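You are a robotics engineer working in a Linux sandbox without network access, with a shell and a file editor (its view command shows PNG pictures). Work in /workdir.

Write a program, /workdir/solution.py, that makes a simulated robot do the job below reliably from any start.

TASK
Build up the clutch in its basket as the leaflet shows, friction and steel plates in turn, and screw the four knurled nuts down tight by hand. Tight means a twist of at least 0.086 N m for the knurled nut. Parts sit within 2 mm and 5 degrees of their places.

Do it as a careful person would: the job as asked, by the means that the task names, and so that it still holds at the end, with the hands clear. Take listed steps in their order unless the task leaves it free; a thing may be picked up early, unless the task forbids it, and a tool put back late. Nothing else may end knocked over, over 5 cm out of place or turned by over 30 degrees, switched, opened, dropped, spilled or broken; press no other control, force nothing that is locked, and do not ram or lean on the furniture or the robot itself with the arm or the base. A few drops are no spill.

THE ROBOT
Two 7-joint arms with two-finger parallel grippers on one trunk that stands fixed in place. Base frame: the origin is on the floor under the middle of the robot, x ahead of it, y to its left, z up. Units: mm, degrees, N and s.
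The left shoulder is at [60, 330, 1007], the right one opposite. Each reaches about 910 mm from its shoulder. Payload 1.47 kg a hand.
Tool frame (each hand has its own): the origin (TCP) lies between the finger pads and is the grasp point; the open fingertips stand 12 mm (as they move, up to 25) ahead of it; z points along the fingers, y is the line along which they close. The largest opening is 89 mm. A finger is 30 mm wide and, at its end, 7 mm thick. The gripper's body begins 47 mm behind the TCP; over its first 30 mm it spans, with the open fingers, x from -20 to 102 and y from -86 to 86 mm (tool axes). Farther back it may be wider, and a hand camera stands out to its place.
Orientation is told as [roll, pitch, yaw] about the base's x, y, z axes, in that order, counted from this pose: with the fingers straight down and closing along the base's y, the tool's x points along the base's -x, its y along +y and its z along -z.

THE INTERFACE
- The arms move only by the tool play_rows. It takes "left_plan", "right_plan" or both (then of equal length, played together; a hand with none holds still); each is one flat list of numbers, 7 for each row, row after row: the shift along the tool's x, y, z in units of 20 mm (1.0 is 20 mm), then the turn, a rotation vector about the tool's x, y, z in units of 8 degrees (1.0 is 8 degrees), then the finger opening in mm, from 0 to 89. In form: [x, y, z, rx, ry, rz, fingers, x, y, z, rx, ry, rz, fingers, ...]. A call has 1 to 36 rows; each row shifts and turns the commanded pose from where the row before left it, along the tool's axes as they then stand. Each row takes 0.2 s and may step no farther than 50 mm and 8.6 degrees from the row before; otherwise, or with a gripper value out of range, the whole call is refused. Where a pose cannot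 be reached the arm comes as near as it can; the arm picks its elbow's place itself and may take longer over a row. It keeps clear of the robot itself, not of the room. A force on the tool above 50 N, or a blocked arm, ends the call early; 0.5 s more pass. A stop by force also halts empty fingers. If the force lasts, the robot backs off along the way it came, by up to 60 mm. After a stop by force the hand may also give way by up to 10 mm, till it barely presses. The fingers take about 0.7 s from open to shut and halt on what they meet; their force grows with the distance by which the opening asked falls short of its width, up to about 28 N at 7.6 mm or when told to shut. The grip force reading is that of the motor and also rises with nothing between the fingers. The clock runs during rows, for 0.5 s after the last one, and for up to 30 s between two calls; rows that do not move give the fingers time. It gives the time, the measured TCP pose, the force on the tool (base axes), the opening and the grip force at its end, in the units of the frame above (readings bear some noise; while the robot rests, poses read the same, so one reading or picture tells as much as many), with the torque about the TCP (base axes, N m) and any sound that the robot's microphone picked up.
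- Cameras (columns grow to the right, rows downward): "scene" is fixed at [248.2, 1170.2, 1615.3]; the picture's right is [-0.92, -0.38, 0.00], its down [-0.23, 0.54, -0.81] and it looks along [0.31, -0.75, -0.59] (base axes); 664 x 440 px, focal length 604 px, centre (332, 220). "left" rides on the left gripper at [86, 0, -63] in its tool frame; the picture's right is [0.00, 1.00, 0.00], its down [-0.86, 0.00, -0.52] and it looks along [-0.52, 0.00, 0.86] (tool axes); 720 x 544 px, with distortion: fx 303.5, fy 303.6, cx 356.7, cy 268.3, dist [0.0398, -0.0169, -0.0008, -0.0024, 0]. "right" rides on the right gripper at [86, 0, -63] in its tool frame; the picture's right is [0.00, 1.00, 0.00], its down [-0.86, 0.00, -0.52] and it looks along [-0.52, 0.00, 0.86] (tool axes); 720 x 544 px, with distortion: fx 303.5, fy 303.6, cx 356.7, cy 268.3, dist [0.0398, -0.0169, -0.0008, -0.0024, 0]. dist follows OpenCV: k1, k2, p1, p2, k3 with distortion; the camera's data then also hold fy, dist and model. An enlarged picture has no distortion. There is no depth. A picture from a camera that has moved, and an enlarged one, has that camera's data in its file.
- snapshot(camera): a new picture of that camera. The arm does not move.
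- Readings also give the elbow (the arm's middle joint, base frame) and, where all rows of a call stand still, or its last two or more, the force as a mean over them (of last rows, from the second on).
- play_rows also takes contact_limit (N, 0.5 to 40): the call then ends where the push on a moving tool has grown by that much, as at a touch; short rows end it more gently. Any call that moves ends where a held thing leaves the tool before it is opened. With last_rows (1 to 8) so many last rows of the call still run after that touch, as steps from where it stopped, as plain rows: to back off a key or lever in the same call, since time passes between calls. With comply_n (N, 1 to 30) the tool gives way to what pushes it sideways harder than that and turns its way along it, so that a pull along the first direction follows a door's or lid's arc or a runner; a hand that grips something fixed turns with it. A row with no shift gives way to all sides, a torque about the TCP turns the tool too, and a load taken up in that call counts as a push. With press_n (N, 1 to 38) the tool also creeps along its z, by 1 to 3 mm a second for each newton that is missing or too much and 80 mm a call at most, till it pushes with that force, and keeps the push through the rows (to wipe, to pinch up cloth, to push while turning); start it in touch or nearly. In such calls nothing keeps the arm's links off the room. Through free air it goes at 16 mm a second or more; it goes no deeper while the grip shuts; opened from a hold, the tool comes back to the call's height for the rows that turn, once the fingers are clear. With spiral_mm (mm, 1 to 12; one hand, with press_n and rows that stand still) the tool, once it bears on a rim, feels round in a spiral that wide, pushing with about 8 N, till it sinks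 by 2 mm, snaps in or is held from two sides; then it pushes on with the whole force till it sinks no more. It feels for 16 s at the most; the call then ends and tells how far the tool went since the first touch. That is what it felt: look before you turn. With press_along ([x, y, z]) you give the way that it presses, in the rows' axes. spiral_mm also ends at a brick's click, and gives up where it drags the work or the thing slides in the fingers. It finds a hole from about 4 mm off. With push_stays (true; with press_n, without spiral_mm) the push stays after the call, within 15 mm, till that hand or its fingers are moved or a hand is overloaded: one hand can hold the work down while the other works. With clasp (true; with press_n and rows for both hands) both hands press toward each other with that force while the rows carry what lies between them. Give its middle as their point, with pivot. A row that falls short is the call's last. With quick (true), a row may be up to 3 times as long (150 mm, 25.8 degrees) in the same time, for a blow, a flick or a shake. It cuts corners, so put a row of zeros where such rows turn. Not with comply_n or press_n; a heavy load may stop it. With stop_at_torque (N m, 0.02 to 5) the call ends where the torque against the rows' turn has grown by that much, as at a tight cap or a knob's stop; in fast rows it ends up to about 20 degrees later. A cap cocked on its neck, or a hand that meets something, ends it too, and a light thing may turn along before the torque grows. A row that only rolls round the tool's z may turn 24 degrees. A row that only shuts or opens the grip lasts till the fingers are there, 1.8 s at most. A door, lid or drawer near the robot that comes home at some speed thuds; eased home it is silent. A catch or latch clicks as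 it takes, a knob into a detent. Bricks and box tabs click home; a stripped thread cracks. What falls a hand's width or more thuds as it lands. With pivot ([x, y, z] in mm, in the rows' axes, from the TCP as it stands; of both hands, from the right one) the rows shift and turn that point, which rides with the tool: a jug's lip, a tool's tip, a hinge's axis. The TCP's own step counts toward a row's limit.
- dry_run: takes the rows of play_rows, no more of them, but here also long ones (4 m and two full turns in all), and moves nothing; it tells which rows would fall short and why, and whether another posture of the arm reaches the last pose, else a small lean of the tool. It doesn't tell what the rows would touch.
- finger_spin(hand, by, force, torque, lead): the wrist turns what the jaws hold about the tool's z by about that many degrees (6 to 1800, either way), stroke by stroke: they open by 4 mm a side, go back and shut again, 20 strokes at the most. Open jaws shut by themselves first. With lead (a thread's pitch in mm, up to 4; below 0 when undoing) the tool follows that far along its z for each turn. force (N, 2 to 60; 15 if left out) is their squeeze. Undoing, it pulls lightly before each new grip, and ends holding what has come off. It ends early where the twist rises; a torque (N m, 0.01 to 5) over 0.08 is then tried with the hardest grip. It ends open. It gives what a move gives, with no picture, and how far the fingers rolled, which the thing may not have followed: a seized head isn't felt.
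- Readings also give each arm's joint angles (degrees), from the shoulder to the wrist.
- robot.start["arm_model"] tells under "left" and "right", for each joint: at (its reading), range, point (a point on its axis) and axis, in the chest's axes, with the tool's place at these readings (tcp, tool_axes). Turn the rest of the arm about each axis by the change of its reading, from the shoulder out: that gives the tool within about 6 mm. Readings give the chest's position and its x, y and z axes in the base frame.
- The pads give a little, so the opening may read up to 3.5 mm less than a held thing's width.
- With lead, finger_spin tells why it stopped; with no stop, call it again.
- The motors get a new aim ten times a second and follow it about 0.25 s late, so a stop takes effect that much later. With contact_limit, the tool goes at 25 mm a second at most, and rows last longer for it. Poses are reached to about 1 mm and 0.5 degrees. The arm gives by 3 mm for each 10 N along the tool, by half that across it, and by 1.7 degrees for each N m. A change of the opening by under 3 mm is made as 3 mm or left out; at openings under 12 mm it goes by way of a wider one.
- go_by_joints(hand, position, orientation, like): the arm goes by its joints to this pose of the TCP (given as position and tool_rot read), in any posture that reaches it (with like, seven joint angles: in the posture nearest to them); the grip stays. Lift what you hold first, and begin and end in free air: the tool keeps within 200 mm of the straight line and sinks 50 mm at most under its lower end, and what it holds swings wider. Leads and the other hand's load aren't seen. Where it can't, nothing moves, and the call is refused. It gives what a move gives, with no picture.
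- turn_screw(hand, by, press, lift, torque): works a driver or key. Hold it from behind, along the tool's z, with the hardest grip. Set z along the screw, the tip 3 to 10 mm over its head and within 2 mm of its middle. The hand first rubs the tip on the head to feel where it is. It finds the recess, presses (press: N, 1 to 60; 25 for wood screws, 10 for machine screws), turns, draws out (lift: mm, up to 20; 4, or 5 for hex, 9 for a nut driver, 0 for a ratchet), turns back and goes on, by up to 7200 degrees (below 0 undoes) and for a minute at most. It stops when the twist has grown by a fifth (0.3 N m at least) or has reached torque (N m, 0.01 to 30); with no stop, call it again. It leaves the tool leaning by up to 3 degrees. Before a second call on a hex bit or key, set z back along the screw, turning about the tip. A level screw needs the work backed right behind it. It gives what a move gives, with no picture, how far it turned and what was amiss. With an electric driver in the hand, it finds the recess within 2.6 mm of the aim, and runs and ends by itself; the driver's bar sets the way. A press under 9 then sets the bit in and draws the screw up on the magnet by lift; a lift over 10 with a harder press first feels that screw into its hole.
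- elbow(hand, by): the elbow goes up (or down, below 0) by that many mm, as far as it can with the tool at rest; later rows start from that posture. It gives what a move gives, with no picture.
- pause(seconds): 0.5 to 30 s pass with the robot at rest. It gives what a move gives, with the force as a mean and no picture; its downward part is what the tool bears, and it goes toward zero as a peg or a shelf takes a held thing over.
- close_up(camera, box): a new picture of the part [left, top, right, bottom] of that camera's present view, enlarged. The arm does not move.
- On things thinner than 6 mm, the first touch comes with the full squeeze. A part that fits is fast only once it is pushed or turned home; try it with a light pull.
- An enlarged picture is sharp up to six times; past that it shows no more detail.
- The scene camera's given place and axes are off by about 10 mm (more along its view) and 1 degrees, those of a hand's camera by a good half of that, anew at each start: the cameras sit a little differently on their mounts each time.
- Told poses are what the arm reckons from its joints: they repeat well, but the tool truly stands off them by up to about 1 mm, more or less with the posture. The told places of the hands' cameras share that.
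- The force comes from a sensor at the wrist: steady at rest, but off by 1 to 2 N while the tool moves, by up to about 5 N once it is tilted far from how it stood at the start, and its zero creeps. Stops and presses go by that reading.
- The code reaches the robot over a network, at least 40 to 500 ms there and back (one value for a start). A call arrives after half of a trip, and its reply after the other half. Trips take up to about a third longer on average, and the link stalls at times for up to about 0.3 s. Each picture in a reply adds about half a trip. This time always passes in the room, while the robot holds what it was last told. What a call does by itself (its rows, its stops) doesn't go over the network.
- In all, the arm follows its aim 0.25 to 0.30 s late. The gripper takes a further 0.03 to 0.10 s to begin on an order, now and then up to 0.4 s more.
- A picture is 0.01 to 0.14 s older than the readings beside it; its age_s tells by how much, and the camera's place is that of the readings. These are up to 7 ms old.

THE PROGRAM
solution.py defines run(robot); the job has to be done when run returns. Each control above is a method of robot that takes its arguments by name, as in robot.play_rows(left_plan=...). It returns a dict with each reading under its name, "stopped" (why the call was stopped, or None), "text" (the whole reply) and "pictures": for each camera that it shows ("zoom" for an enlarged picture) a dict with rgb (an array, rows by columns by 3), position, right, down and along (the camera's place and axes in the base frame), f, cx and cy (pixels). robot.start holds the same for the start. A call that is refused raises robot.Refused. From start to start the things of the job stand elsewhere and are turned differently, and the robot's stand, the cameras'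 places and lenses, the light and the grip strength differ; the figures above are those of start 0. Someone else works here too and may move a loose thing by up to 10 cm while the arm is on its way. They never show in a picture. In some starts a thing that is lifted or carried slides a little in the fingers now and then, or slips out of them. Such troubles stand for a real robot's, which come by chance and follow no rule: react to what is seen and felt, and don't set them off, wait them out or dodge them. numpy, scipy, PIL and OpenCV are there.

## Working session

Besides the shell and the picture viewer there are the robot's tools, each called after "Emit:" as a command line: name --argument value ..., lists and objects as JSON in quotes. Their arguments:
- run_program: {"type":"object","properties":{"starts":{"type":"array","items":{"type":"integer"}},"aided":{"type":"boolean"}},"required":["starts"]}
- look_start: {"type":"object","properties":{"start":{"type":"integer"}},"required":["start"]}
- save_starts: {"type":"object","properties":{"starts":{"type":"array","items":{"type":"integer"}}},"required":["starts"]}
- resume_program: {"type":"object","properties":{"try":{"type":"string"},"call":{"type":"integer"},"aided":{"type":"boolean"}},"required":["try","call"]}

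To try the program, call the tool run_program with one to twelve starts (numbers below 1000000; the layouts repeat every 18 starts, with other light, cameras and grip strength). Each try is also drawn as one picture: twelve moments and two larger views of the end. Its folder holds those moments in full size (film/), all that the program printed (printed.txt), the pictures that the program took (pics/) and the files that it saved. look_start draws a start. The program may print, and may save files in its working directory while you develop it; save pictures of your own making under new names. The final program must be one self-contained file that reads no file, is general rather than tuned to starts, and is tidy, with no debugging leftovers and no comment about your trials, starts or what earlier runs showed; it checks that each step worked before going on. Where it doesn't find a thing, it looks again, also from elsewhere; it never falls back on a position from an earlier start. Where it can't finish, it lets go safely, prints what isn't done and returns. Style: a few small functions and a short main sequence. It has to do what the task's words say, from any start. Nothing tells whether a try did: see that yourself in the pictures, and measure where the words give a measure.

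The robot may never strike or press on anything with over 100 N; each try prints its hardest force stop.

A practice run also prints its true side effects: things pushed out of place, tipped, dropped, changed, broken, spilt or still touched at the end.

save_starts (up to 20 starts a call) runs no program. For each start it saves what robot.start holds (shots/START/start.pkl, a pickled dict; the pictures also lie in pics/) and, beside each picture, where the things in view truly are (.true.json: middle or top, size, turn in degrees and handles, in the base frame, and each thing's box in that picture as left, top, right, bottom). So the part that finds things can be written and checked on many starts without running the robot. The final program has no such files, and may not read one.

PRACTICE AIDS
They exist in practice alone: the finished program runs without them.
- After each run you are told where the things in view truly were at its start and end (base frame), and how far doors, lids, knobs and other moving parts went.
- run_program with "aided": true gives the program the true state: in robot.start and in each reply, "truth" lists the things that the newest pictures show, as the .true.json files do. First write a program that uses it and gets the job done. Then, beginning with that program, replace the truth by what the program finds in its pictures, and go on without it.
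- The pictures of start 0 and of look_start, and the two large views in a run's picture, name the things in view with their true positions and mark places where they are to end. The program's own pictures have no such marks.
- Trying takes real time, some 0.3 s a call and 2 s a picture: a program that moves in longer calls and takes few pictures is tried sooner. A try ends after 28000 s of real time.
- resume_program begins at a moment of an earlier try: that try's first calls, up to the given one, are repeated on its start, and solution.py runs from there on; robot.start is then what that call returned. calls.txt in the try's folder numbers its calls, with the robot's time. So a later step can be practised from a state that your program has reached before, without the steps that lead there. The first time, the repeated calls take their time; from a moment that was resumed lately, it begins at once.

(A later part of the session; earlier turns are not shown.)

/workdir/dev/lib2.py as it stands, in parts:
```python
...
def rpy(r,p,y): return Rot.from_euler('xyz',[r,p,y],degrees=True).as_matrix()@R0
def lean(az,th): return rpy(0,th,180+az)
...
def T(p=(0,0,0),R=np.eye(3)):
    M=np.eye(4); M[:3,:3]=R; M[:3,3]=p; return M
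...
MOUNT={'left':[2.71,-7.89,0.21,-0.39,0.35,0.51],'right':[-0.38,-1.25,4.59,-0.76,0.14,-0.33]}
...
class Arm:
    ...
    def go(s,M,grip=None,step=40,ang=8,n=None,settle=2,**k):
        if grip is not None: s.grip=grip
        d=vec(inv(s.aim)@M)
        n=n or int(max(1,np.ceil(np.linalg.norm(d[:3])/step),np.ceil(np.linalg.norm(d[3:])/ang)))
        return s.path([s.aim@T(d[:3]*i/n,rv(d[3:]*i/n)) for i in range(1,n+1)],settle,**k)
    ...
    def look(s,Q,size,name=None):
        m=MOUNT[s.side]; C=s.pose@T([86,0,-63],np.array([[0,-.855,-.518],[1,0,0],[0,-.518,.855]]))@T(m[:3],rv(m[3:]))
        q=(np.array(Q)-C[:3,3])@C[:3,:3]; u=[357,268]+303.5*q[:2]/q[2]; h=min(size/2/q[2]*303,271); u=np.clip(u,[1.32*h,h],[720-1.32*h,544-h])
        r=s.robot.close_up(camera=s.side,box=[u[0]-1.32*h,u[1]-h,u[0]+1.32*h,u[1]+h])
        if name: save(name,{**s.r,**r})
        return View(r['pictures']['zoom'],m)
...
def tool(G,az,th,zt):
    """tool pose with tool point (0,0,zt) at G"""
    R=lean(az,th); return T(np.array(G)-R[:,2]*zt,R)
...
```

View /workdir/dev/show.png

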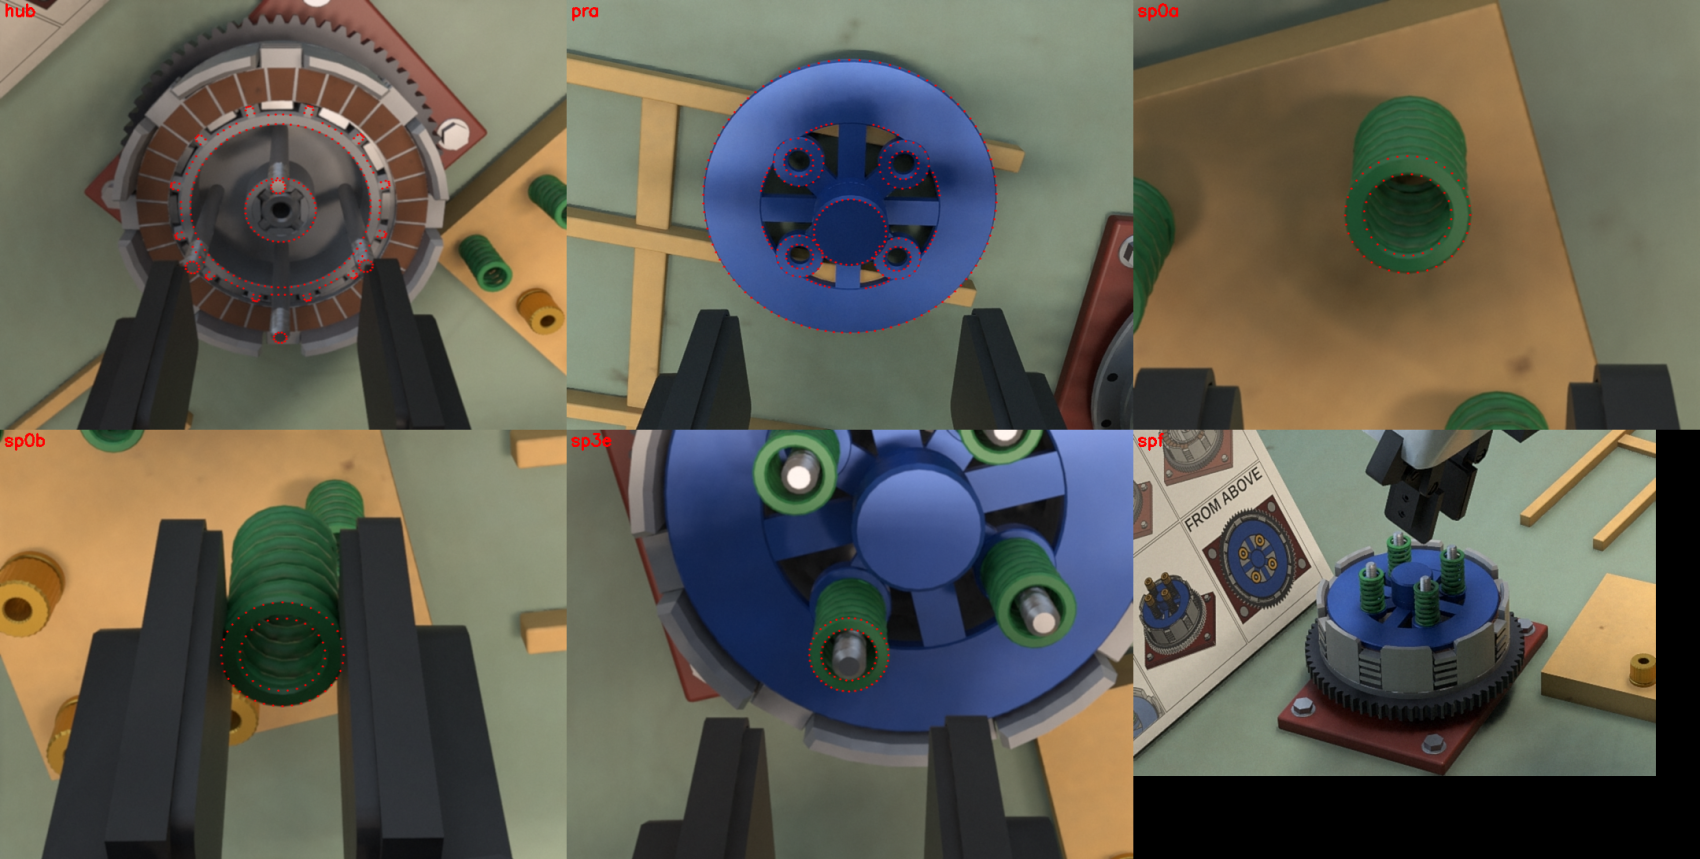

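```bash
cd /workdir; cat > dev/t11.py <<'EOF'
def run(robot):
    MOUNT['left']=MOUNT['right']=[0]*6
    L=Arm(robot,'left'); R=Arm(robot,'right')
    L.go(T([520,330,1050],rpy(0,0,85)),settle=0); R.go(T([520,-300,1050],rpy(0,0,-85)),settle=0)
    tr={}
    def truth(A):
        for t in robot.snapshot(camera=A.side)['truth']: tr.setdefault(t['name'],{})[tuple(t['centre'])]=t
    def cal(A,P,tag):
        for i,(az,th,h,d) in enumerate(((0,15,200,(0,0)),(0,15,120,(0,40)),(-45,15,70,(0,0)),(-45,0,130,(0,-30)),(0,0,70,(0,0)),(45,0,130,(0,30)),(45,18,70,(0,0)),(0,18,70,(0,-30)))):
            A.go(tool(np.r_[P[:2]+d,750+h],az,th,0),settle=3); A.st(f'{tag}{i}'); A.look(np.r_[P[:2],750],170,f'{tag}{i}')
    R.go(T([633,-200,987],lean(0,15)),settle=3); R.st('sr'); R.look([690,-170,750],380,'sr'); truth(R)
    st=min((np.array(k) for k in tr['steel plate']),key=lambda p:p[0]+p[1]); cal(R,st,'cr')
    for n,p in (('pp',np.array(list(tr['pressure plate'])[0])),('st',max((np.array(k) for k in tr['steel plate']),key=lambda p:p[0]))):
        R.go(tool(np.r_[p[:2],910],5,15,0),settle=3); R.st(n); R.look(np.r_[p[:2],750],260,n)
    R.go(T([560,-330,950],lean(0,0)),settle=0)
    L.go(T([633,420,987],lean(0,15)),settle=3); L.st('s0'); L.look([690,430,750],380,'s0'); truth(L)
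    fr=min((np.array(k) for k in tr['friction plate']),key=lambda p:p[0]+p[1]); cal(L,fr,'cl')
    L.go(T([633,130,987],lean(0,15)),settle=3); L.st('s1'); L.look([690,130,750],380,'s1'); truth(L)
    li=np.array(list(tr['clutch lifter'])[0]); hub=np.array(list(tr['clutch hub'])[0])
    for n,p,h,size,az in (('board0',li,910,260,0),('board1',li,860,150,-13),('hub0',hub,910,260,0),('hub1',hub,880,150,-38),('bk0',[785,160,776],930,260,-13),('bk1',[785,160,776],880,150,-45)):
        L.go(tool(np.r_[p[:2],h],az,15,0),settle=3); L.st(n); L.look(p,size,n)
    truth(L); pickle.dump(tr,open('truth.pkl','wb'))
EOF
cat dev/lib2.py dev/t11.py > solution.py
```

```text
(no output)
```

Emit:
run_program --starts '[0,1,2,3,4,5,6,7,8,9,10,11]' --aided true

```text
start 0: the program ran to its end; ended at 85 s after 61 calls; force stops 0; side effects: none; picture: runs/022_start0/film.png
truly, at the start (base frame, mm): clutch hub middle [611.0, 217.0, 769.0], turned -83.0 degrees; friction plate middle [602.0, 371.0, 751.0], turned -72.0 degrees; steel plate middle [618.0, -57.0, 750.0], turned -90.0 degrees; friction plate middle [612.0, 510.0, 751.0], turned -72.0 degrees; steel plate middle [602.0, -196.0, 750.0], turned -76.0 degrees; friction plate middle [745.0, 360.0, 751.0], turned -72.0 degrees; steel plate middle [761.0, -74.0, 750.0], turned -62.0 degrees; friction plate middle [756.0, 500.0, 751.0], turned -72.0 degrees; pressure plate middle [745.0, -213.0, 760.0], turned -87.0 degrees; clutch lifter middle [653.0, 83.0, 755.0], turned -88.0 degrees; clutch spring middle [654.0, 43.0, 770.0], turned -88.0 degrees; clutch spring middle [695.0, 124.0, 770.0], turned -88.0 degrees; clutch spring middle [697.0, 84.0, 770.0], turned -88.0 degrees; clutch spring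 middle [698.0, 44.0, 770.0], turned -88.0 degrees; knurled nut middle [607.0, 121.0, 765.0], turned -178.0 degrees; knurled nut middle [609.0, 81.0, 765.0], turned -178.0 degrees
truly, at the end (base frame, mm): clutch hub middle [611.0, 217.0, 769.0], turned -83.0 degrees; friction plate middle [602.0, 371.0, 751.0], turned -72.0 degrees; steel plate middle [618.0, -57.0, 750.0], turned -90.0 degrees; friction plate middle [612.0, 510.0, 751.0], turned -72.0 degrees; steel plate middle [602.0, -196.0, 750.0], turned -76.0 degrees; friction plate middle [745.0, 360.0, 751.0], turned -72.0 degrees; steel plate middle [761.0, -74.0, 750.0], turned -62.0 degrees; friction plate middle [756.0, 500.0, 751.0], turned -72.0 degrees; pressure plate middle [745.0, -213.0, 760.0], turned -87.0 degrees; clutch lifter middle [653.0, 83.0, 755.0], turned -88.0 degrees; clutch spring middle [654.0, 43.0, 770.0], turned -88.0 degrees; clutch spring middle [695.0, 124.0, 770.0], turned -88.0 degrees; clutch spring middle [697.0, 84.0, 770.0], turned -88.0 degrees; clutch spring middle [698.0, 44.0, 770.0], turned -88.0 degrees; knurled nut middle [607.0, 121.0, 765.0], turned -178.0 degrees; knurled nut middle [609.0, 81.0, 765.0], turned -178.0 degrees
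60   9] 36.5
s0 [632.8 420.5 986.8] err [-0.15  0.47 -0.23] [-0.19 -0.   -0.05] F [-0.7, -0.2, 0.3] [0.03, -0.09, 0.0] w 88.7 0.0 J [ 42  17 -58 105  23  52 -25] 44.0
cl0 [601.8 370.7 949.5] err [-0.19 -0.33 -0.45] [-0.19 -0.   -0.05] F [-0.1, -0.2, 0.2] [0.03, -0.01, 0.01] w 88.7 0.1 J [ 55  11 -62 118  16  43 -16] 46.5
cl1 [601.9 411.6 869.7] err [-0.07  0.57 -0.32] [-0.19 -0.   -0.05] F [-0.4, -0.3, 0.4] [0.05, -0.04, 0.02] w 88.7 0.1 J [ 40  21 -51 121  33  34 -33] 48.9
cl2 [601.7 371.4 820.2] err [-0.34  0.38  0.23] [-0.14  0.14  0.05] F [-0.3, 0.0, 0.1] [0.01, -0.04, 0.01] w 88.7 0.1 J [ 25  25 -34 118  42  40 -83] 51.9
cl3 [601.9 341.1 880.3] err [-0.05  0.12  0.33] [-0.14 -0.01 -0.2 ] F [-0.2, -0.1, 0.1] [0.02, -0.04, 0.01] w 88.7 0.0 J [ 36  24 -42 107  19  56 -60] 54.1
cl4 [602.3 370.8 820.1] err [ 0.29 -0.24  0.13] [ 0.  -0.2 -0.1] F [-0.1, 0.1, 0.0] [-0.01, -0.03, 0.01] w 88.7 0.1 J [ 37  34 -47 109  31  51 -25] 57.1
cl5 [602.  400.9 880.3] err [ 0.01 -0.14  0.33] [-0.28  0.15 -0.2 ] F [-0.3, -0.2, -0.2] [0.02, -0.05, 0.0] w 88.7 0.1 J [ 42  34 -59 104  33  61  15] 60.1
cl6 [601.9 370.7 819.9] err [-0.06 -0.33 -0.11] [ 0.07 -0.07  0.1 ] F [-0.4, -0.1, 0.0] [0.02, -0.06, 0.0] w 88.7 0.1 J [ 58  38 -61 122  38  30  20] 62.5
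cl7 [602.2 340.6 820.8] err [ 0.22 -0.38  0.78] [ 0.19  0.   -0.04] F [-0.8, -0.3, 0.1] [0.04, -0.11, 0.01] w 88.7 0.1 J [ 42  24 -42 126  40  22 -30] 65.5
s1 [632.7 129.9 987. ] err [-0.29 -0.08  0.  ] [-0.1  -0.2  -0.03] F [-0.5, -0.1, 0.1] [0.02, -0.07, 0.01] w 88.7 0.0 J [ 67  24 -54  98  18  54   9] 68.7
board0 [653.   83.1 910.2] err [-0.02  0.12  0.25] [-0.    0.   -0.11] F [-0.8, -0.1, 0.1] [0.03, -0.11, 0.01] w 88.7 0.1 J [ 62  36 -47  94  26  48   8] 71.4
board1 [653.1  83.4 860.4] err [0.16 0.41 0.37] [0.12 0.08 0.02] F [-0.4, 0.0, 0.0] [-0.01, -0.05, 0.01] w 88.7 0.0 J [ 56  37 -39  98  30  41  -8] 73.6
hub0 [610.8 217.  910. ] err [-0.24 -0.02 -0.02] [-0.1   0.    0.07] F [-0.8, -0.2, 0.0] [0.04, -0.11, 0.01] w 88.7 0.0 J [ 64  20 -55 116  20  39  -1] 76.2
hub1 [611.  217.4 879.8] err [-0.01  0.38 -0.19] [-0.06 -0.08  0.1 ] F [-0.4, -0.4, 0.3] [0.07, -0.05, 0.02] w 88.7 0.0 J [ 46  19 -38 116  30  39 -50] 79.0
bk0 [784.7 160.1 930.2] err [-0.32  0.1   0.16] [-0.09  0.02 -0.03] F [-0.5, -0.2, 0.2] [0.03, -0.06, 0.02] w 88.7 0.1 J [ 31  54 -38  54  34  65 -13] 81.8
bk1 [785.2 160.2 880.1] err [0.23 0.18 0.08] [ 0.14 -0.13  0.25] F [-0.4, -0.2, 0.1] [0.03, -0.05, 0.02] w 88.7 0.0 J [ 24  57 -27  53  34  64 -47] 84.5

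start 1: the program ran to its end; ended at 89 s after 61 calls; force stops 0; side effects: none; picture: runs/022_start1/film.png
truly, at the start (base frame, mm): clutch hub middle [610.0, 224.0, 769.0], turned -74.0 degrees; friction plate middle [618.0, 362.0, 751.0], turned -68.0 degrees; steel plate middle [684.0, -59.0, 750.0], turned -102.0 degrees; friction plate middle [618.0, 502.0, 751.0], turned -68.0 degrees; steel plate middle [639.0, -192.0, 750.0], turned -88.0 degrees; friction plate middle [762.0, 362.0, 751.0], turned -68.0 degrees; steel plate middle [820.0, -105.0, 750.0], turned -74.0 degrees; friction plate middle [762.0, 502.0, 751.0], turned -68.0 degrees; pressure plate middle [776.0, -238.0, 760.0], turned -99.0 degrees; clutch lifter middle [638.0, 80.0, 755.0], turned -85.0 degrees; clutch spring middle [642.0, 40.0, 770.0], turned -85.0 degrees; clutch spring middle [678.0, 124.0, 770.0], turned -85.0 degrees; clutch spring middle [682.0, 84.0, 770.0], turned -85.0 degrees; clutch spring middle [686.0, 45.0, 770.0], turned -85.0 degrees; knurled nut middle [590.0, 116.0, 765.0], turned -175.0 degrees; knurled nut middle [594.0, 76.0, 765.0], turned -175.0 degrees
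truly, at the end (base frame, mm): clutch hub middle [610.0, 224.0, 769.0], turned -74.0 degrees; friction plate middle [618.0, 362.0, 751.0], turned -68.0 degrees; steel plate middle [684.0, -59.0, 750.0], turned -102.0 degrees; friction plate middle [618.0, 502.0, 751.0], turned -68.0 degrees; steel plate middle [639.0, -192.0, 750.0], turned -88.0 degrees; friction plate middle [762.0, 362.0, 751.0], turned -68.0 degrees; steel plate middle [820.0, -105.0, 750.0], turned -74.0 degrees; friction plate middle [762.0, 502.0, 751.0], turned -68.0 degrees; pressure plate middle [776.0, -238.0, 760.0], turned -99.0 degrees; clutch lifter middle [638.0, 80.0, 755.0], turned -85.0 degrees; clutch spring middle [642.0, 40.0, 770.0], turned -85.0 degrees; clutch spring middle [678.0, 124.0, 770.0], turned -85.0 degrees; clutch spring middle [682.0, 84.0, 770.0], turned -85.0 degrees; clutch spring middle [686.0, 45.0, 770.0], turned -85.0 degrees; knurled nut middle [590.0, 116.0, 765.0], turned -175.0 degrees; knurled nut middle [594.0, 76.0, 765.0], turned -175.0 degrees
0.0, -0.03] w 88.8 0.1 J [ 23  71 -37  24  34  75   4] 37.9
s0 [633.2 420.2 987.3] err [0.24 0.16 0.33] [ 0.19 -0.2   0.05] F [0.2, -0.1, -0.1] [0.0, 0.03, 0.01] w 88.8 0.0 J [ 29  13 -42 106  15  50 -19] 46.4
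cl0 [617.8 362.3 950.9] err [-0.21  0.26  0.86] [-0.  -0.1  0.1] F [0.4, -0.1, -0.3] [0.0, 0.03, 0.02] w 88.8 0.0 J [ 34  10 -40 115  11  43 -11] 49.1
cl1 [618.4 402.3 870.3] err [0.37 0.26 0.28] [-0.  -0.1  0.1] F [0.4, -0.1, -0.2] [0.01, 0.05, 0.01] w 88.8 0.1 J [ 29  20 -38 118  25  33 -26] 51.5
cl2 [617.7 362.1 820.1] err [-0.26  0.1   0.16] [ 0.14  0.   -0.08] F [0.4, -0.2, 0.0] [0.03, 0.06, 0.01] w 88.8 0.1 J [ 13  24 -21 115  34  37 -76] 54.6
cl3 [617.9 332.  880. ] err [-0.1   0.02  0.04] [-0.14 -0.    0.1 ] F [0.1, 0.0, -0.3] [-0.01, 0.02, 0.0] w 88.8 0.0 J [ 26  25 -30 103  15  56 -55] 56.8
cl4 [617.9 362.  820.2] err [-0.15 -0.04  0.25] [ 0.1  0.2 -0.3] F [0.2, 0.0, -0.1] [0.0, 0.03, 0.0] w 88.8 0.1 J [ 27  32 -35 105  23  50 -19] 59.9
cl5 [618.2 392.1 880.4] err [0.25 0.1  0.45] [ 0.07  0.21 -0.1 ] F [0.0, -0.1, 0.0] [0.01, -0.01, 0.0] w 88.8 0.0 J [ 33  31 -47 101  25  60  22] 62.9
cl6 [618.1 361.8 820.2] err [ 0.12 -0.25  0.18] [ 0.  -0.   0.1] F [0.1, -0.1, -0.1] [0.01, 0.01, 0.01] w 88.8 0.1 J [ 48  33 -50 119  22  28  32] 65.3
cl7 [618.4 332.  820.3] err [0.4  0.02 0.28] [-0.19 -0.1  -0.07] F [0.4, -0.2, -0.3] [0.02, 0.04, 0.02] w 88.8 0.1 J [ 26  22 -26 124  25  20 -19] 68.4
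s1 [632.7 130.2 987. ] err [-0.33  0.23 -0.  ] [ 0.19 -0.2   0.05] F [0.6, 0.0, -0.1] [-0.01, 0.07, 0.0] w 88.8 0.1 J [ 51  18 -34  99   6  52  16] 71.6
board0 [637.9  79.9 910.5] err [-0.14 -0.07  0.53] [ 0.19 -0.2   0.05] F [0.5, 0.0, -0.2] [0.0, 0.07, 0.01] w 88.8 0.0 J [ 51  27 -30  99  10  44  19] 74.5
board1 [638.5  80.1 859.9] err [ 0.52  0.12 -0.05] [-0.16  0.14  0.05] F [0.3, -0.2, 0.0] [0.02, 0.04, 0.01] w 88.8 0.0 J [ 46  30 -25 102  16  36   1] 76.7
hub0 [609.8 224.  910. ] err [-0.16  0.03 -0.03] [-0. -0. -0.] F [0.1, 0.0, -0.1] [-0.01, 0.02, 0.01] w 88.8 0.2 J [ 44  14 -34 118   8  37   6] 79.4
hub1 [610.1 224.  879.9] err [ 0.16  0.   -0.1 ] [0.06 0.07 0.2 ] F [0.5, -0.1, 0.0] [-0.01, 0.07, -0.01] w 88.8 0.0 J [ 30  16 -22 117  22  37 -45] 82.3
bk0 [784.6 159.8 930.2] err [-0.4  -0.23  0.2 ] [ 0.08 -0.12  0.13] F [0.4, -0.2, -0.1] [0.01, 0.04, 0.01] w 88.8 0.1 J [ 26  52 -26  55  23  63  -9] 85.2
bk1 [785.  160.  880.6] err [-0.03  0.    0.59] [ 0.13 -0.14  0.05] F [0.4, -0.1, 0.0] [0.0, 0.05, 0.01] w 88.8 0.1 J [ 18  55 -15  54  24  61 -43] 87.8

start 2: the program ran to its end; ended at 89 s after 61 calls; force stops 0; side effects: none; picture: runs/022_start2/film.png
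truly, at the start (base frame, mm): clutch hub middle [608.0, 218.0, 769.0], turned -72.0 degrees; friction plate middle [618.0, 362.0, 751.0], turned -68.0 degrees; steel plate middle [644.0, -65.0, 750.0], turned -88.0 degrees; friction plate middle [618.0, 502.0, 751.0], turned -68.0 degrees; steel plate middle [632.0, -205.0, 750.0], turned -74.0 degrees; friction plate middle [762.0, 362.0, 751.0], turned -68.0 degrees; steel plate middle [788.0, -78.0, 750.0], turned -60.0 degrees; friction plate middle [762.0, 502.0, 751.0], turned -68.0 degrees; pressure plate middle [775.0, -218.0, 760.0], turned -85.0 degrees; clutch lifter middle [607.0, 71.0, 755.0], turned -90.0 degrees; clutch spring middle [607.0, 31.0, 770.0], turned -90.0 degrees; clutch spring middle [651.0, 111.0, 770.0], turned -90.0 degrees; clutch spring middle [651.0, 71.0, 770.0], turned -90.0 degrees; clutch spring middle [651.0, 31.0, 770.0], turned -90.0 degrees; knurled nut middle [563.0, 111.0, 765.0], turned -180.0 degrees; knurled nut middle [563.0, 71.0, 765.0], turned -180.0 degrees
truly, at the end (base frame, mm): clutch hub middle [608.0, 218.0, 769.0], turned -72.0 degrees; friction plate middle [618.0, 362.0, 751.0], turned -68.0 degrees; steel plate middle [644.0, -65.0, 750.0], turned -88.0 degrees; friction plate middle [618.0, 502.0, 751.0], turned -68.0 degrees; steel plate middle [632.0, -205.0, 750.0], turned -74.0 degrees; friction plate middle [762.0, 362.0, 751.0], turned -68.0 degrees; steel plate middle [788.0, -78.0, 750.0], turned -60.0 degrees; friction plate middle [762.0, 502.0, 751.0], turned -68.0 degrees; clutch lifter middle [607.0, 71.0, 755.0], turned -90.0 degrees; clutch spring middle [607.0, 31.0, 770.0], turned -90.0 degrees; clutch spring middle [651.0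, 111.0, 770.0], turned -90.0 degrees; clutch spring middle [651.0, 71.0, 770.0], turned -90.0 degrees; clutch spring middle [651.0, 31.0, 770.0], turned -90.0 degrees; knurled nut middle [563.0, 111.0, 765.0], turned -180.0 degrees; knurled nut middle [563.0, 71.0, 765.0], turned -180.0 degrees; knurled nut middle [563.0, 31.0, 765.0], turned -180.0 degrees
33  74   8] 37.9
s0 [632.8 420.6 986.7] err [-0.23  0.55 -0.32] [ 0.09 -0.1   0.13] F [-0.3, 0.3, 0.2] [-0.05, -0.05, -0.01] w 88.9 0.2 J [ 16  11 -27 106  10  50 -16] 45.5
cl0 [618.  362.7 949.6] err [-0.    0.65 -0.36] [ 0.09 -0.    0.03] F [-0.4, -0.2, 0.0] [0.02, -0.06, 0.01] w 88.9 0.0 J [ 20   9 -25 115   7  42  -8] 48.3
cl1 [617.5 402.3 869.9] err [-0.48  0.35 -0.14] [-0. -0.  0.] F [-0.1, -0.1, 0.2] [-0.01, -0.03, 0.01] w 88.9 0.2 J [ 17  17 -26 119  17  32 -20] 50.8
cl2 [617.7 362.  820.5] err [-0.33  0.05  0.51] [ 0.   -0.14  0.03] F [-0.5, 0.0, 0.1] [-0.02, -0.07, 0.02] w 88.9 0.0 J [  3  23 -10 116  27  35 -72] 53.8
cl3 [617.8 332.3 879.8] err [-0.2   0.31 -0.19] [-0.07  0.07 -0.1 ] F [-0.1, 0.0, 0.1] [-0.02, -0.03, 0.0] w 88.9 0.0 J [ 14  22 -16 103   7  55 -50] 56.1
cl4 [618.2 362.2 819.9] err [ 0.16  0.25 -0.09] [ 0.1 -0.2  0.2] F [-0.4, -0.1, 0.4] [0.01, -0.07, 0.01] w 88.9 0.1 J [ 18  29 -24 106  16  48 -13] 59.2
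cl5 [618.1 392.5 879.2] err [ 0.06  0.52 -0.79] [ 0.   -0.14 -0.  ] F [-0.3, -0.3, -0.1] [0.02, -0.05, 0.01] w 88.9 0.0 J [ 23  26 -34 102  17  57  27] 62.3
cl6 [617.8 362.4 819.6] err [-0.2   0.44 -0.43] [-0.14  0.14  0.  ] F [-0.2, 0.2, 0.2] [-0.05, -0.04, -0.01] w 88.9 0.0 J [ 37  27 -38 120   7  26  42] 64.8
cl7 [618.  332.6 819.9] err [ 0.01  0.6  -0.13] [-0.19 -0.3  -0.07] F [-0.4, 0.0, 0.3] [-0.02, -0.06, 0.0] w 88.9 0.0 J [ 14  20 -13 125  14  18 -11] 67.9
s1 [632.6 130.7 986.8] err [-0.42  0.7  -0.22] [-0.  -0.3  0.1] F [-0.2, -0.3, 0.1] [0.03, -0.04, 0.01] w 88.9 0.0 J [ 34  16 -15  99  -2  52  21] 71.2
board0 [607.1  71.5 909.8] err [ 0.12  0.5  -0.16] [-0.1  -0.1   0.07] F [-0.4, -0.5, -0.1] [0.06, -0.08, 0.02] w 88.9 0.1 J [ 41  20 -16 105  -2  41  29] 74.1
board1 [607.1  71.2 860.1] err [0.08 0.2  0.14] [0.12 0.07 0.03] F [-0.1, -0.2, 0.4] [0.01, -0.01, 0.01] w 88.9 0.0 J [ 36  24 -11 109   1  33  13] 76.4
hub0 [608.1 218.8 909.7] err [ 0.07  0.77 -0.35] [-0.19  0.2   0.04] F [-0.2, -0.1, 0.1] [0.0, -0.05, 0.01] w 88.9 0.1 J [ 29  12 -17 118   1  37  12] 79.1
hub1 [608.  218.5 879.9] err [-0.    0.46 -0.12] [ 0.08 -0.06  0.03] F [-0.4, -0.1, 0.5] [0.01, -0.04, 0.02] w 88.9 0.1 J [ 17  15  -8 118  15  35 -40] 82.0
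bk0 [785.1 160.9 930. ] err [ 0.08  0.91 -0.06] [-0.19  0.04 -0.05] F [-0.6, -0.2, 0.1] [0.02, -0.09, 0.02] w 88.9 0.1 J [ 20  50 -14  55  13  61  -5] 85.0
bk1 [784.7 160.3 879.5] err [-0.28  0.27 -0.54] [ 0.  -0.  -0.1] F [-0.3, 0.2, 0.0] [-0.04, -0.05, 0.01] w 88.9 0.0 J [ 13  54  -4  54  13  60 -40] 87.6

start 3: the program ran to its end; ended at 72 s after 61 calls; force stops 0; side effects: none; picture: runs/022_start3/film.png
truly, at the start (base frame, mm): clutch hub middle [604.0, 207.0, 769.0], turned -68.0 degrees; friction plate middle [612.0, 371.0, 751.0], turned -66.0 degrees; steel plate middle [656.0, -76.0, 750.0], turned -92.0 degrees; friction plate middle [609.0, 511.0, 751.0], turned -66.0 degrees; steel plate middle [634.0, -215.0, 750.0], turned -78.0 degrees; friction plate middle [756.0, 374.0, 751.0], turned -66.0 degrees; steel plate middle [798.0, -99.0, 750.0], turned -64.0 degrees; friction plate middle [753.0, 514.0, 751.0], turned -66.0 degrees; pressure plate middle [776.0, -237.0, 760.0], turned -89.0 degrees; clutch lifter middle [652.0, 65.0, 755.0], turned -87.0 degrees; clutch spring middle [654.0, 25.0, 770.0], turned -87.0 degrees; clutch spring middle [694.0, 107.0, 770.0], turned -87.0 degrees; clutch spring middle [696.0, 67.0, 770.0], turned -87.0 degrees; clutch spring middle [698.0, 27.0, 770.0], turned -87.0 degrees; knurled nut middle [606.0, 103.0, 765.0], turned -177.0 degrees; knurled nut middle [608.0, 63.0, 765.0], turned -177.0 degrees
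truly, at the end (base frame, mm): clutch hub middle [604.0, 207.0, 769.0], turned -68.0 degrees; friction plate middle [612.0, 371.0, 751.0], turned -66.0 degrees; steel plate middle [656.0, -76.0, 750.0], turned -92.0 degrees; friction plate middle [609.0, 511.0, 751.0], turned -66.0 degrees; steel plate middle [634.0, -215.0, 750.0], turned -78.0 degrees; friction plate middle [756.0, 374.0, 751.0], turned -66.0 degrees; steel plate middle [798.0, -99.0, 750.0], turned -64.0 degrees; friction plate middle [753.0, 514.0, 751.0], turned -66.0 degrees; pressure plate middle [776.0, -237.0, 760.0], turned -89.0 degrees; clutch lifter middle [652.0, 65.0, 755.0], turned -87.0 degrees; clutch spring middle [654.0, 25.0, 770.0], turned -87.0 degrees; clutch spring middle [694.0, 107.0, 770.0], turned -87.0 degrees; clutch spring middle [696.0, 67.0, 770.0], turned -87.0 degrees; clutch spring middle [698.0, 27.0, 770.0], turned -87.0 degrees; knurled nut middle [606.0, 103.0, 765.0], turned -177.0 degrees; knurled nut middle [608.0, 63.0, 765.0], turned -177.0 degrees
26  21  22  75   9] 31.2
s0 [632.6 419.9 986.7] err [-0.43 -0.07 -0.29] [-0.1  -0.1  -0.02] F [-0.6, 0.1, 0.1] [-0.02, -0.09, -0.01] w 88.8 0.1 J [ 16  11 -27 106  10  50 -16] 38.5
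cl0 [611.8 371.2 950.2] err [-0.19  0.23  0.22] [-0.1  -0.1  -0.02] F [-0.4, 0.2, 0.4] [-0.03, -0.05, -0.01] w 88.8 0.0 J [ 20   8 -25 116   7  42  -9] 40.4
cl1 [611.2 410.7 869.9] err [-0.81 -0.27 -0.06] [-0.1  -0.1  -0.02] F [-0.5, 0.0, 0.2] [-0.01, -0.06, -0.01] w 88.8 0.1 J [ 17  16 -26 120  18  31 -22] 42.3
cl2 [611.8 371.7 820. ] err [-0.23  0.73 -0.  ] [-0.   -0.28 -0.15] F [-0.4, 0.1, 0.8] [0.01, -0.04, 0.01] w 88.8 0.1 J [  3  22 -10 117  28  35 -74] 44.8
cl3 [611.6 341.4 880.5] err [-0.42  0.39  0.49] [-0.14 -0.   -0.1 ] F [-0.4, 0.2, 0.1] [-0.03, -0.06, 0.0] w 88.8 0.0 J [ 14  21 -16 105   8  55 -51] 46.5
cl4 [611.8 371.5 820.5] err [-0.24  0.53  0.49] [ 0.  -0.1  0.1] F [-0.5, 0.1, 0.2] [-0.02, -0.07, 0.0] w 88.8 0.1 J [ 18  28 -24 107  15  48 -14] 49.1
cl5 [611.9 400.9 880.6] err [-0.12 -0.1   0.6 ] [ 0.   -0.14  0.2 ] F [0.0, -0.2, -0.2] [0.02, 0.0, 0.0] w 88.8 0.1 J [ 22  25 -34 103  16  56  27] 51.6
cl6 [612.1 371.  819.7] err [ 0.1   0.01 -0.25] [ 0.  -0.  -0.2] F [-0.1, 0.4, 0.0] [-0.06, -0.01, -0.02] w 88.8 0.0 J [ 36  26 -39 121   6  25  42] 53.5
cl7 [611.9 340.8 820.3] err [-0.08 -0.23  0.35] [-0.  -0.3  0.2] F [-0.4, 0.1, 0.4] [-0.01, -0.04, -0.01] w 88.8 0.1 J [ 13  19 -14 126  14  17 -11] 56.1
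s1 [633.  130.3 987.2] err [-0.06  0.28  0.23] [ 0.09 -0.    0.02] F [-0.6, 0.1, 0.4] [-0.02, -0.07, 0.0] w 88.8 0.1 J [ 33  16 -14  98  -2  52  21] 58.8
board0 [651.2  65.  910. ] err [-0.81 -0.03 -0.05] [ 0.09 -0.1   0.02] F [-0.3, 0.0, 0.6] [-0.01, -0.02, 0.0] w 88.8 0.1 J [ 38  28 -15  93   1  45  25] 60.9
board1 [652.1  65.4 860.3] err [0.14 0.36 0.27] [ 0.21  0.05 -0.05] F [-0.6, 0.1, 0.2] [-0.03, -0.08, 0.0] w 88.8 0.2 J [ 33  31 -10  97   3  37  10] 62.6
hub0 [603.4 207.1 910.1] err [-0.58  0.08  0.12] [ 0.09  0.2  -0.08] F [-0.4, 0.1, 0.2] [-0.03, -0.05, -0.01] w 88.8 0.1 J [ 30  11 -17 118   0  37  14] 64.7
hub1 [603.3 207.  880.1] err [-0.74 -0.    0.13] [0.05 0.21 0.08] F [-0.5, 0.0, 0.4] [0.0, -0.06, 0.01] w 88.8 0.1 J [ 18  14  -7 118  15  35 -38] 67.0
bk0 [785.4 160.2 930.2] err [0.36 0.24 0.22] [-0.07  0.12 -0.13] F [-0.4, -0.1, 0.6] [0.01, -0.04, 0.0] w 88.8 0.1 J [ 19  50 -12  54  11  62  -4] 69.3
bk1 [785.  160.4 880. ] err [0.   0.41 0.04] [-0.    0.28  0.25] F [-0.3, -0.1, 0.7] [0.02, -0.02, 0.01] w 88.8 0.1 J [ 12  54  -2  54  11  60 -38] 71.5

start 4: the program ran to its end; ended at 95 s after 61 calls; force stops 0; side effects: none; picture: runs/022_start4/film.png
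truly, at the start (base frame, mm): clutch hub middle [619.0, 212.0, 769.0], turned -75.0 degrees; friction plate middle [667.0, 366.0, 751.0], turned -64.0 degrees; steel plate middle [590.0, -80.0, 750.0], turned -80.0 degrees; friction plate middle [659.0, 505.0, 751.0], turned -64.0 degrees; steel plate middle [597.0, -219.0, 750.0], turned -66.0 degrees; friction plate middle [811.0, 374.0, 751.0], turned -64.0 degrees; steel plate middle [734.0, -73.0, 750.0], turned -52.0 degrees; friction plate middle [803.0, 514.0, 751.0], turned -64.0 degrees; pressure plate middle [741.0, -212.0, 760.0], turned -77.0 degrees; clutch lifter middle [599.0, 77.0, 755.0], turned -88.0 degrees; clutch spring middle [600.0, 37.0, 770.0], turned -88.0 degrees; clutch spring middle [642.0, 118.0, 770.0], turned -88.0 degrees; clutch spring middle [643.0, 78.0, 770.0], turned -88.0 degrees; clutch spring middle [644.0, 38.0, 770.0], turned -88.0 degrees; knurled nut middle [554.0, 115.0, 765.0], turned -178.0 degrees; knurled nut middle [555.0, 75.0, 765.0], turned -178.0 degrees
truly, at the end (base frame, mm): clutch hub middle [619.0, 212.0, 769.0], turned -75.0 degrees; friction plate middle [667.0, 366.0, 751.0], turned -64.0 degrees; steel plate middle [590.0, -80.0, 750.0], turned -80.0 degrees; friction plate middle [659.0, 505.0, 751.0], turned -64.0 degrees; steel plate middle [597.0, -219.0, 750.0], turned -66.0 degrees; friction plate middle [811.0, 374.0, 751.0], turned -64.0 degrees; steel plate middle [734.0, -73.0, 750.0], turned -52.0 degrees; friction plate middle [803.0, 514.0, 751.0], turned -64.0 degrees; pressure plate middle [741.0, -212.0, 760.0], turned -77.0 degrees; clutch lifter middle [599.0, 77.0, 755.0], turned -88.0 degrees; clutch spring middle [600.0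, 37.0, 770.0], turned -88.0 degrees; clutch spring middle [642.0, 118.0, 770.0], turned -88.0 degrees; clutch spring middle [643.0, 78.0, 770.0], turned -88.0 degrees; clutch spring middle [644.0, 38.0, 770.0], turned -88.0 degrees; knurled nut middle [554.0, 115.0, 765.0], turned -178.0 degrees; knurled nut middle [555.0, 75.0, 765.0], turned -178.0 degrees
 w 88.8 0.2 J [ 48  52 -44  67  34  59   1] 40.7
s0 [633.  419.8 986.7] err [ 0.   -0.17 -0.29] [-0.   0.1 -0.1] F [-0.1, 0.3, 0.1] [-0.04, -0.01, -0.01] w 88.8 0.1 J [ 16  11 -27 106  10  50 -16] 48.1
cl0 [666.9 365.7 949.5] err [-0.12 -0.28 -0.53] [-0.   0.1 -0.2] F [0.1, 0.1, 0.1] [-0.03, 0.02, -0.02] w 88.8 0.1 J [ 20  19 -27 103  13  46 -12] 51.1
cl1 [667.3 405.8 870.2] err [ 0.28 -0.18  0.19] [-0.   0.1 -0.2] F [0.1, 0.3, 0.0] [-0.04, 0.01, -0.01] w 88.8 0.0 J [ 14  26 -24 106  20  36 -21] 53.8
cl2 [666.9 365.9 819.9] err [-0.08 -0.14 -0.13] [-0.07  0.06  0.08] F [0.2, 0.2, 0.1] [-0.02, 0.02, -0.01] w 88.8 0.1 J [  0  31  -7 103  24  39 -69] 57.1
cl3 [666.9 336.  880.1] err [-0.13 -0.    0.06] [ 0.14 -0.15 -0.  ] F [0.3, 0.3, -0.1] [-0.04, 0.05, 0.0] w 88.8 0.1 J [ 10  32 -14  89   8  60 -50] 59.6
cl4 [667.4 365.3 820. ] err [ 0.45 -0.68 -0.04] [-0.1  0.  -0.1] F [0.1, 0.1, 0.2] [0.0, 0.01, -0.01] w 88.8 0.1 J [ 14  38 -22  92  16  54 -14] 62.9
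cl5 [667.3 396.2 879.6] err [ 0.27  0.18 -0.44] [-0.28  0.   -0.  ] F [0.0, 0.1, 0.3] [-0.01, 0.0, 0.0] w 88.8 0.0 J [ 18  36 -31  87  20  63  27] 66.2
cl6 [666.9 366.  820. ] err [-0.11 -0.01  0.02] [-0.07 -0.06 -0.03] F [0.2, 0.1, 0.0] [-0.01, 0.03, 0.0] w 88.8 0.0 J [ 34  36 -38 108  15  31  37] 69.0
cl7 [667.2 335.5 819.7] err [ 0.2  -0.53 -0.29] [ 0.  -0.2  0.2] F [-0.1, 0.1, 0.3] [-0.01, -0.01, -0.01] w 88.8 0.0 J [ 15  28 -16 113  17  23 -12] 72.3
s1 [632.7 130.1 986.7] err [-0.34  0.06 -0.31] [-0.09 -0.2   0.17] F [0.2, 0.2, 0.3] [-0.02, 0.05, -0.01] w 88.8 0.0 J [ 37  16 -19  99   0  52  20] 75.9
board0 [598.9  77.  910. ] err [-0.13 -0.04  0.02] [-0.09  0.1  -0.03] F [0.1, 0.3, 0.2] [-0.04, 0.01, -0.01] w 88.8 0.1 J [ 42  19 -16 108  -2  41  28] 79.1
board1 [599.2  77.2 860.3] err [0.22 0.17 0.34] [-0.   0.   0.2] F [0.1, 0.3, 0.2] [-0.04, 0.03, -0.02] w 88.8 0.1 J [ 39  22 -14 112   3  32  12] 81.6
hub0 [618.8 212.2 910.1] err [-0.24  0.17  0.13] [ 0.  -0.2 -0.1] F [0.0, 0.0, 0.4] [0.0, 0.01, 0.0] w 88.8 0.1 J [ 32  14 -20 115   2  37  11] 84.5
hub1 [619.7 211.8 880.2] err [ 0.71 -0.25  0.17] [-0.27 -0.18 -0.12] F [0.2, 0.4, 0.3] [-0.05, 0.04, -0.02] w 88.8 0.0 J [ 18  17  -9 115  17  36 -40] 87.6
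bk0 [785.1 159.8 930. ] err [ 0.07 -0.14  0.04] [-0.16  0.14 -0.05] F [0.0, 0.3, -0.1] [-0.04, -0.01, -0.02] w 88.8 0.0 J [ 21  50 -16  54  14  62  -5] 90.7
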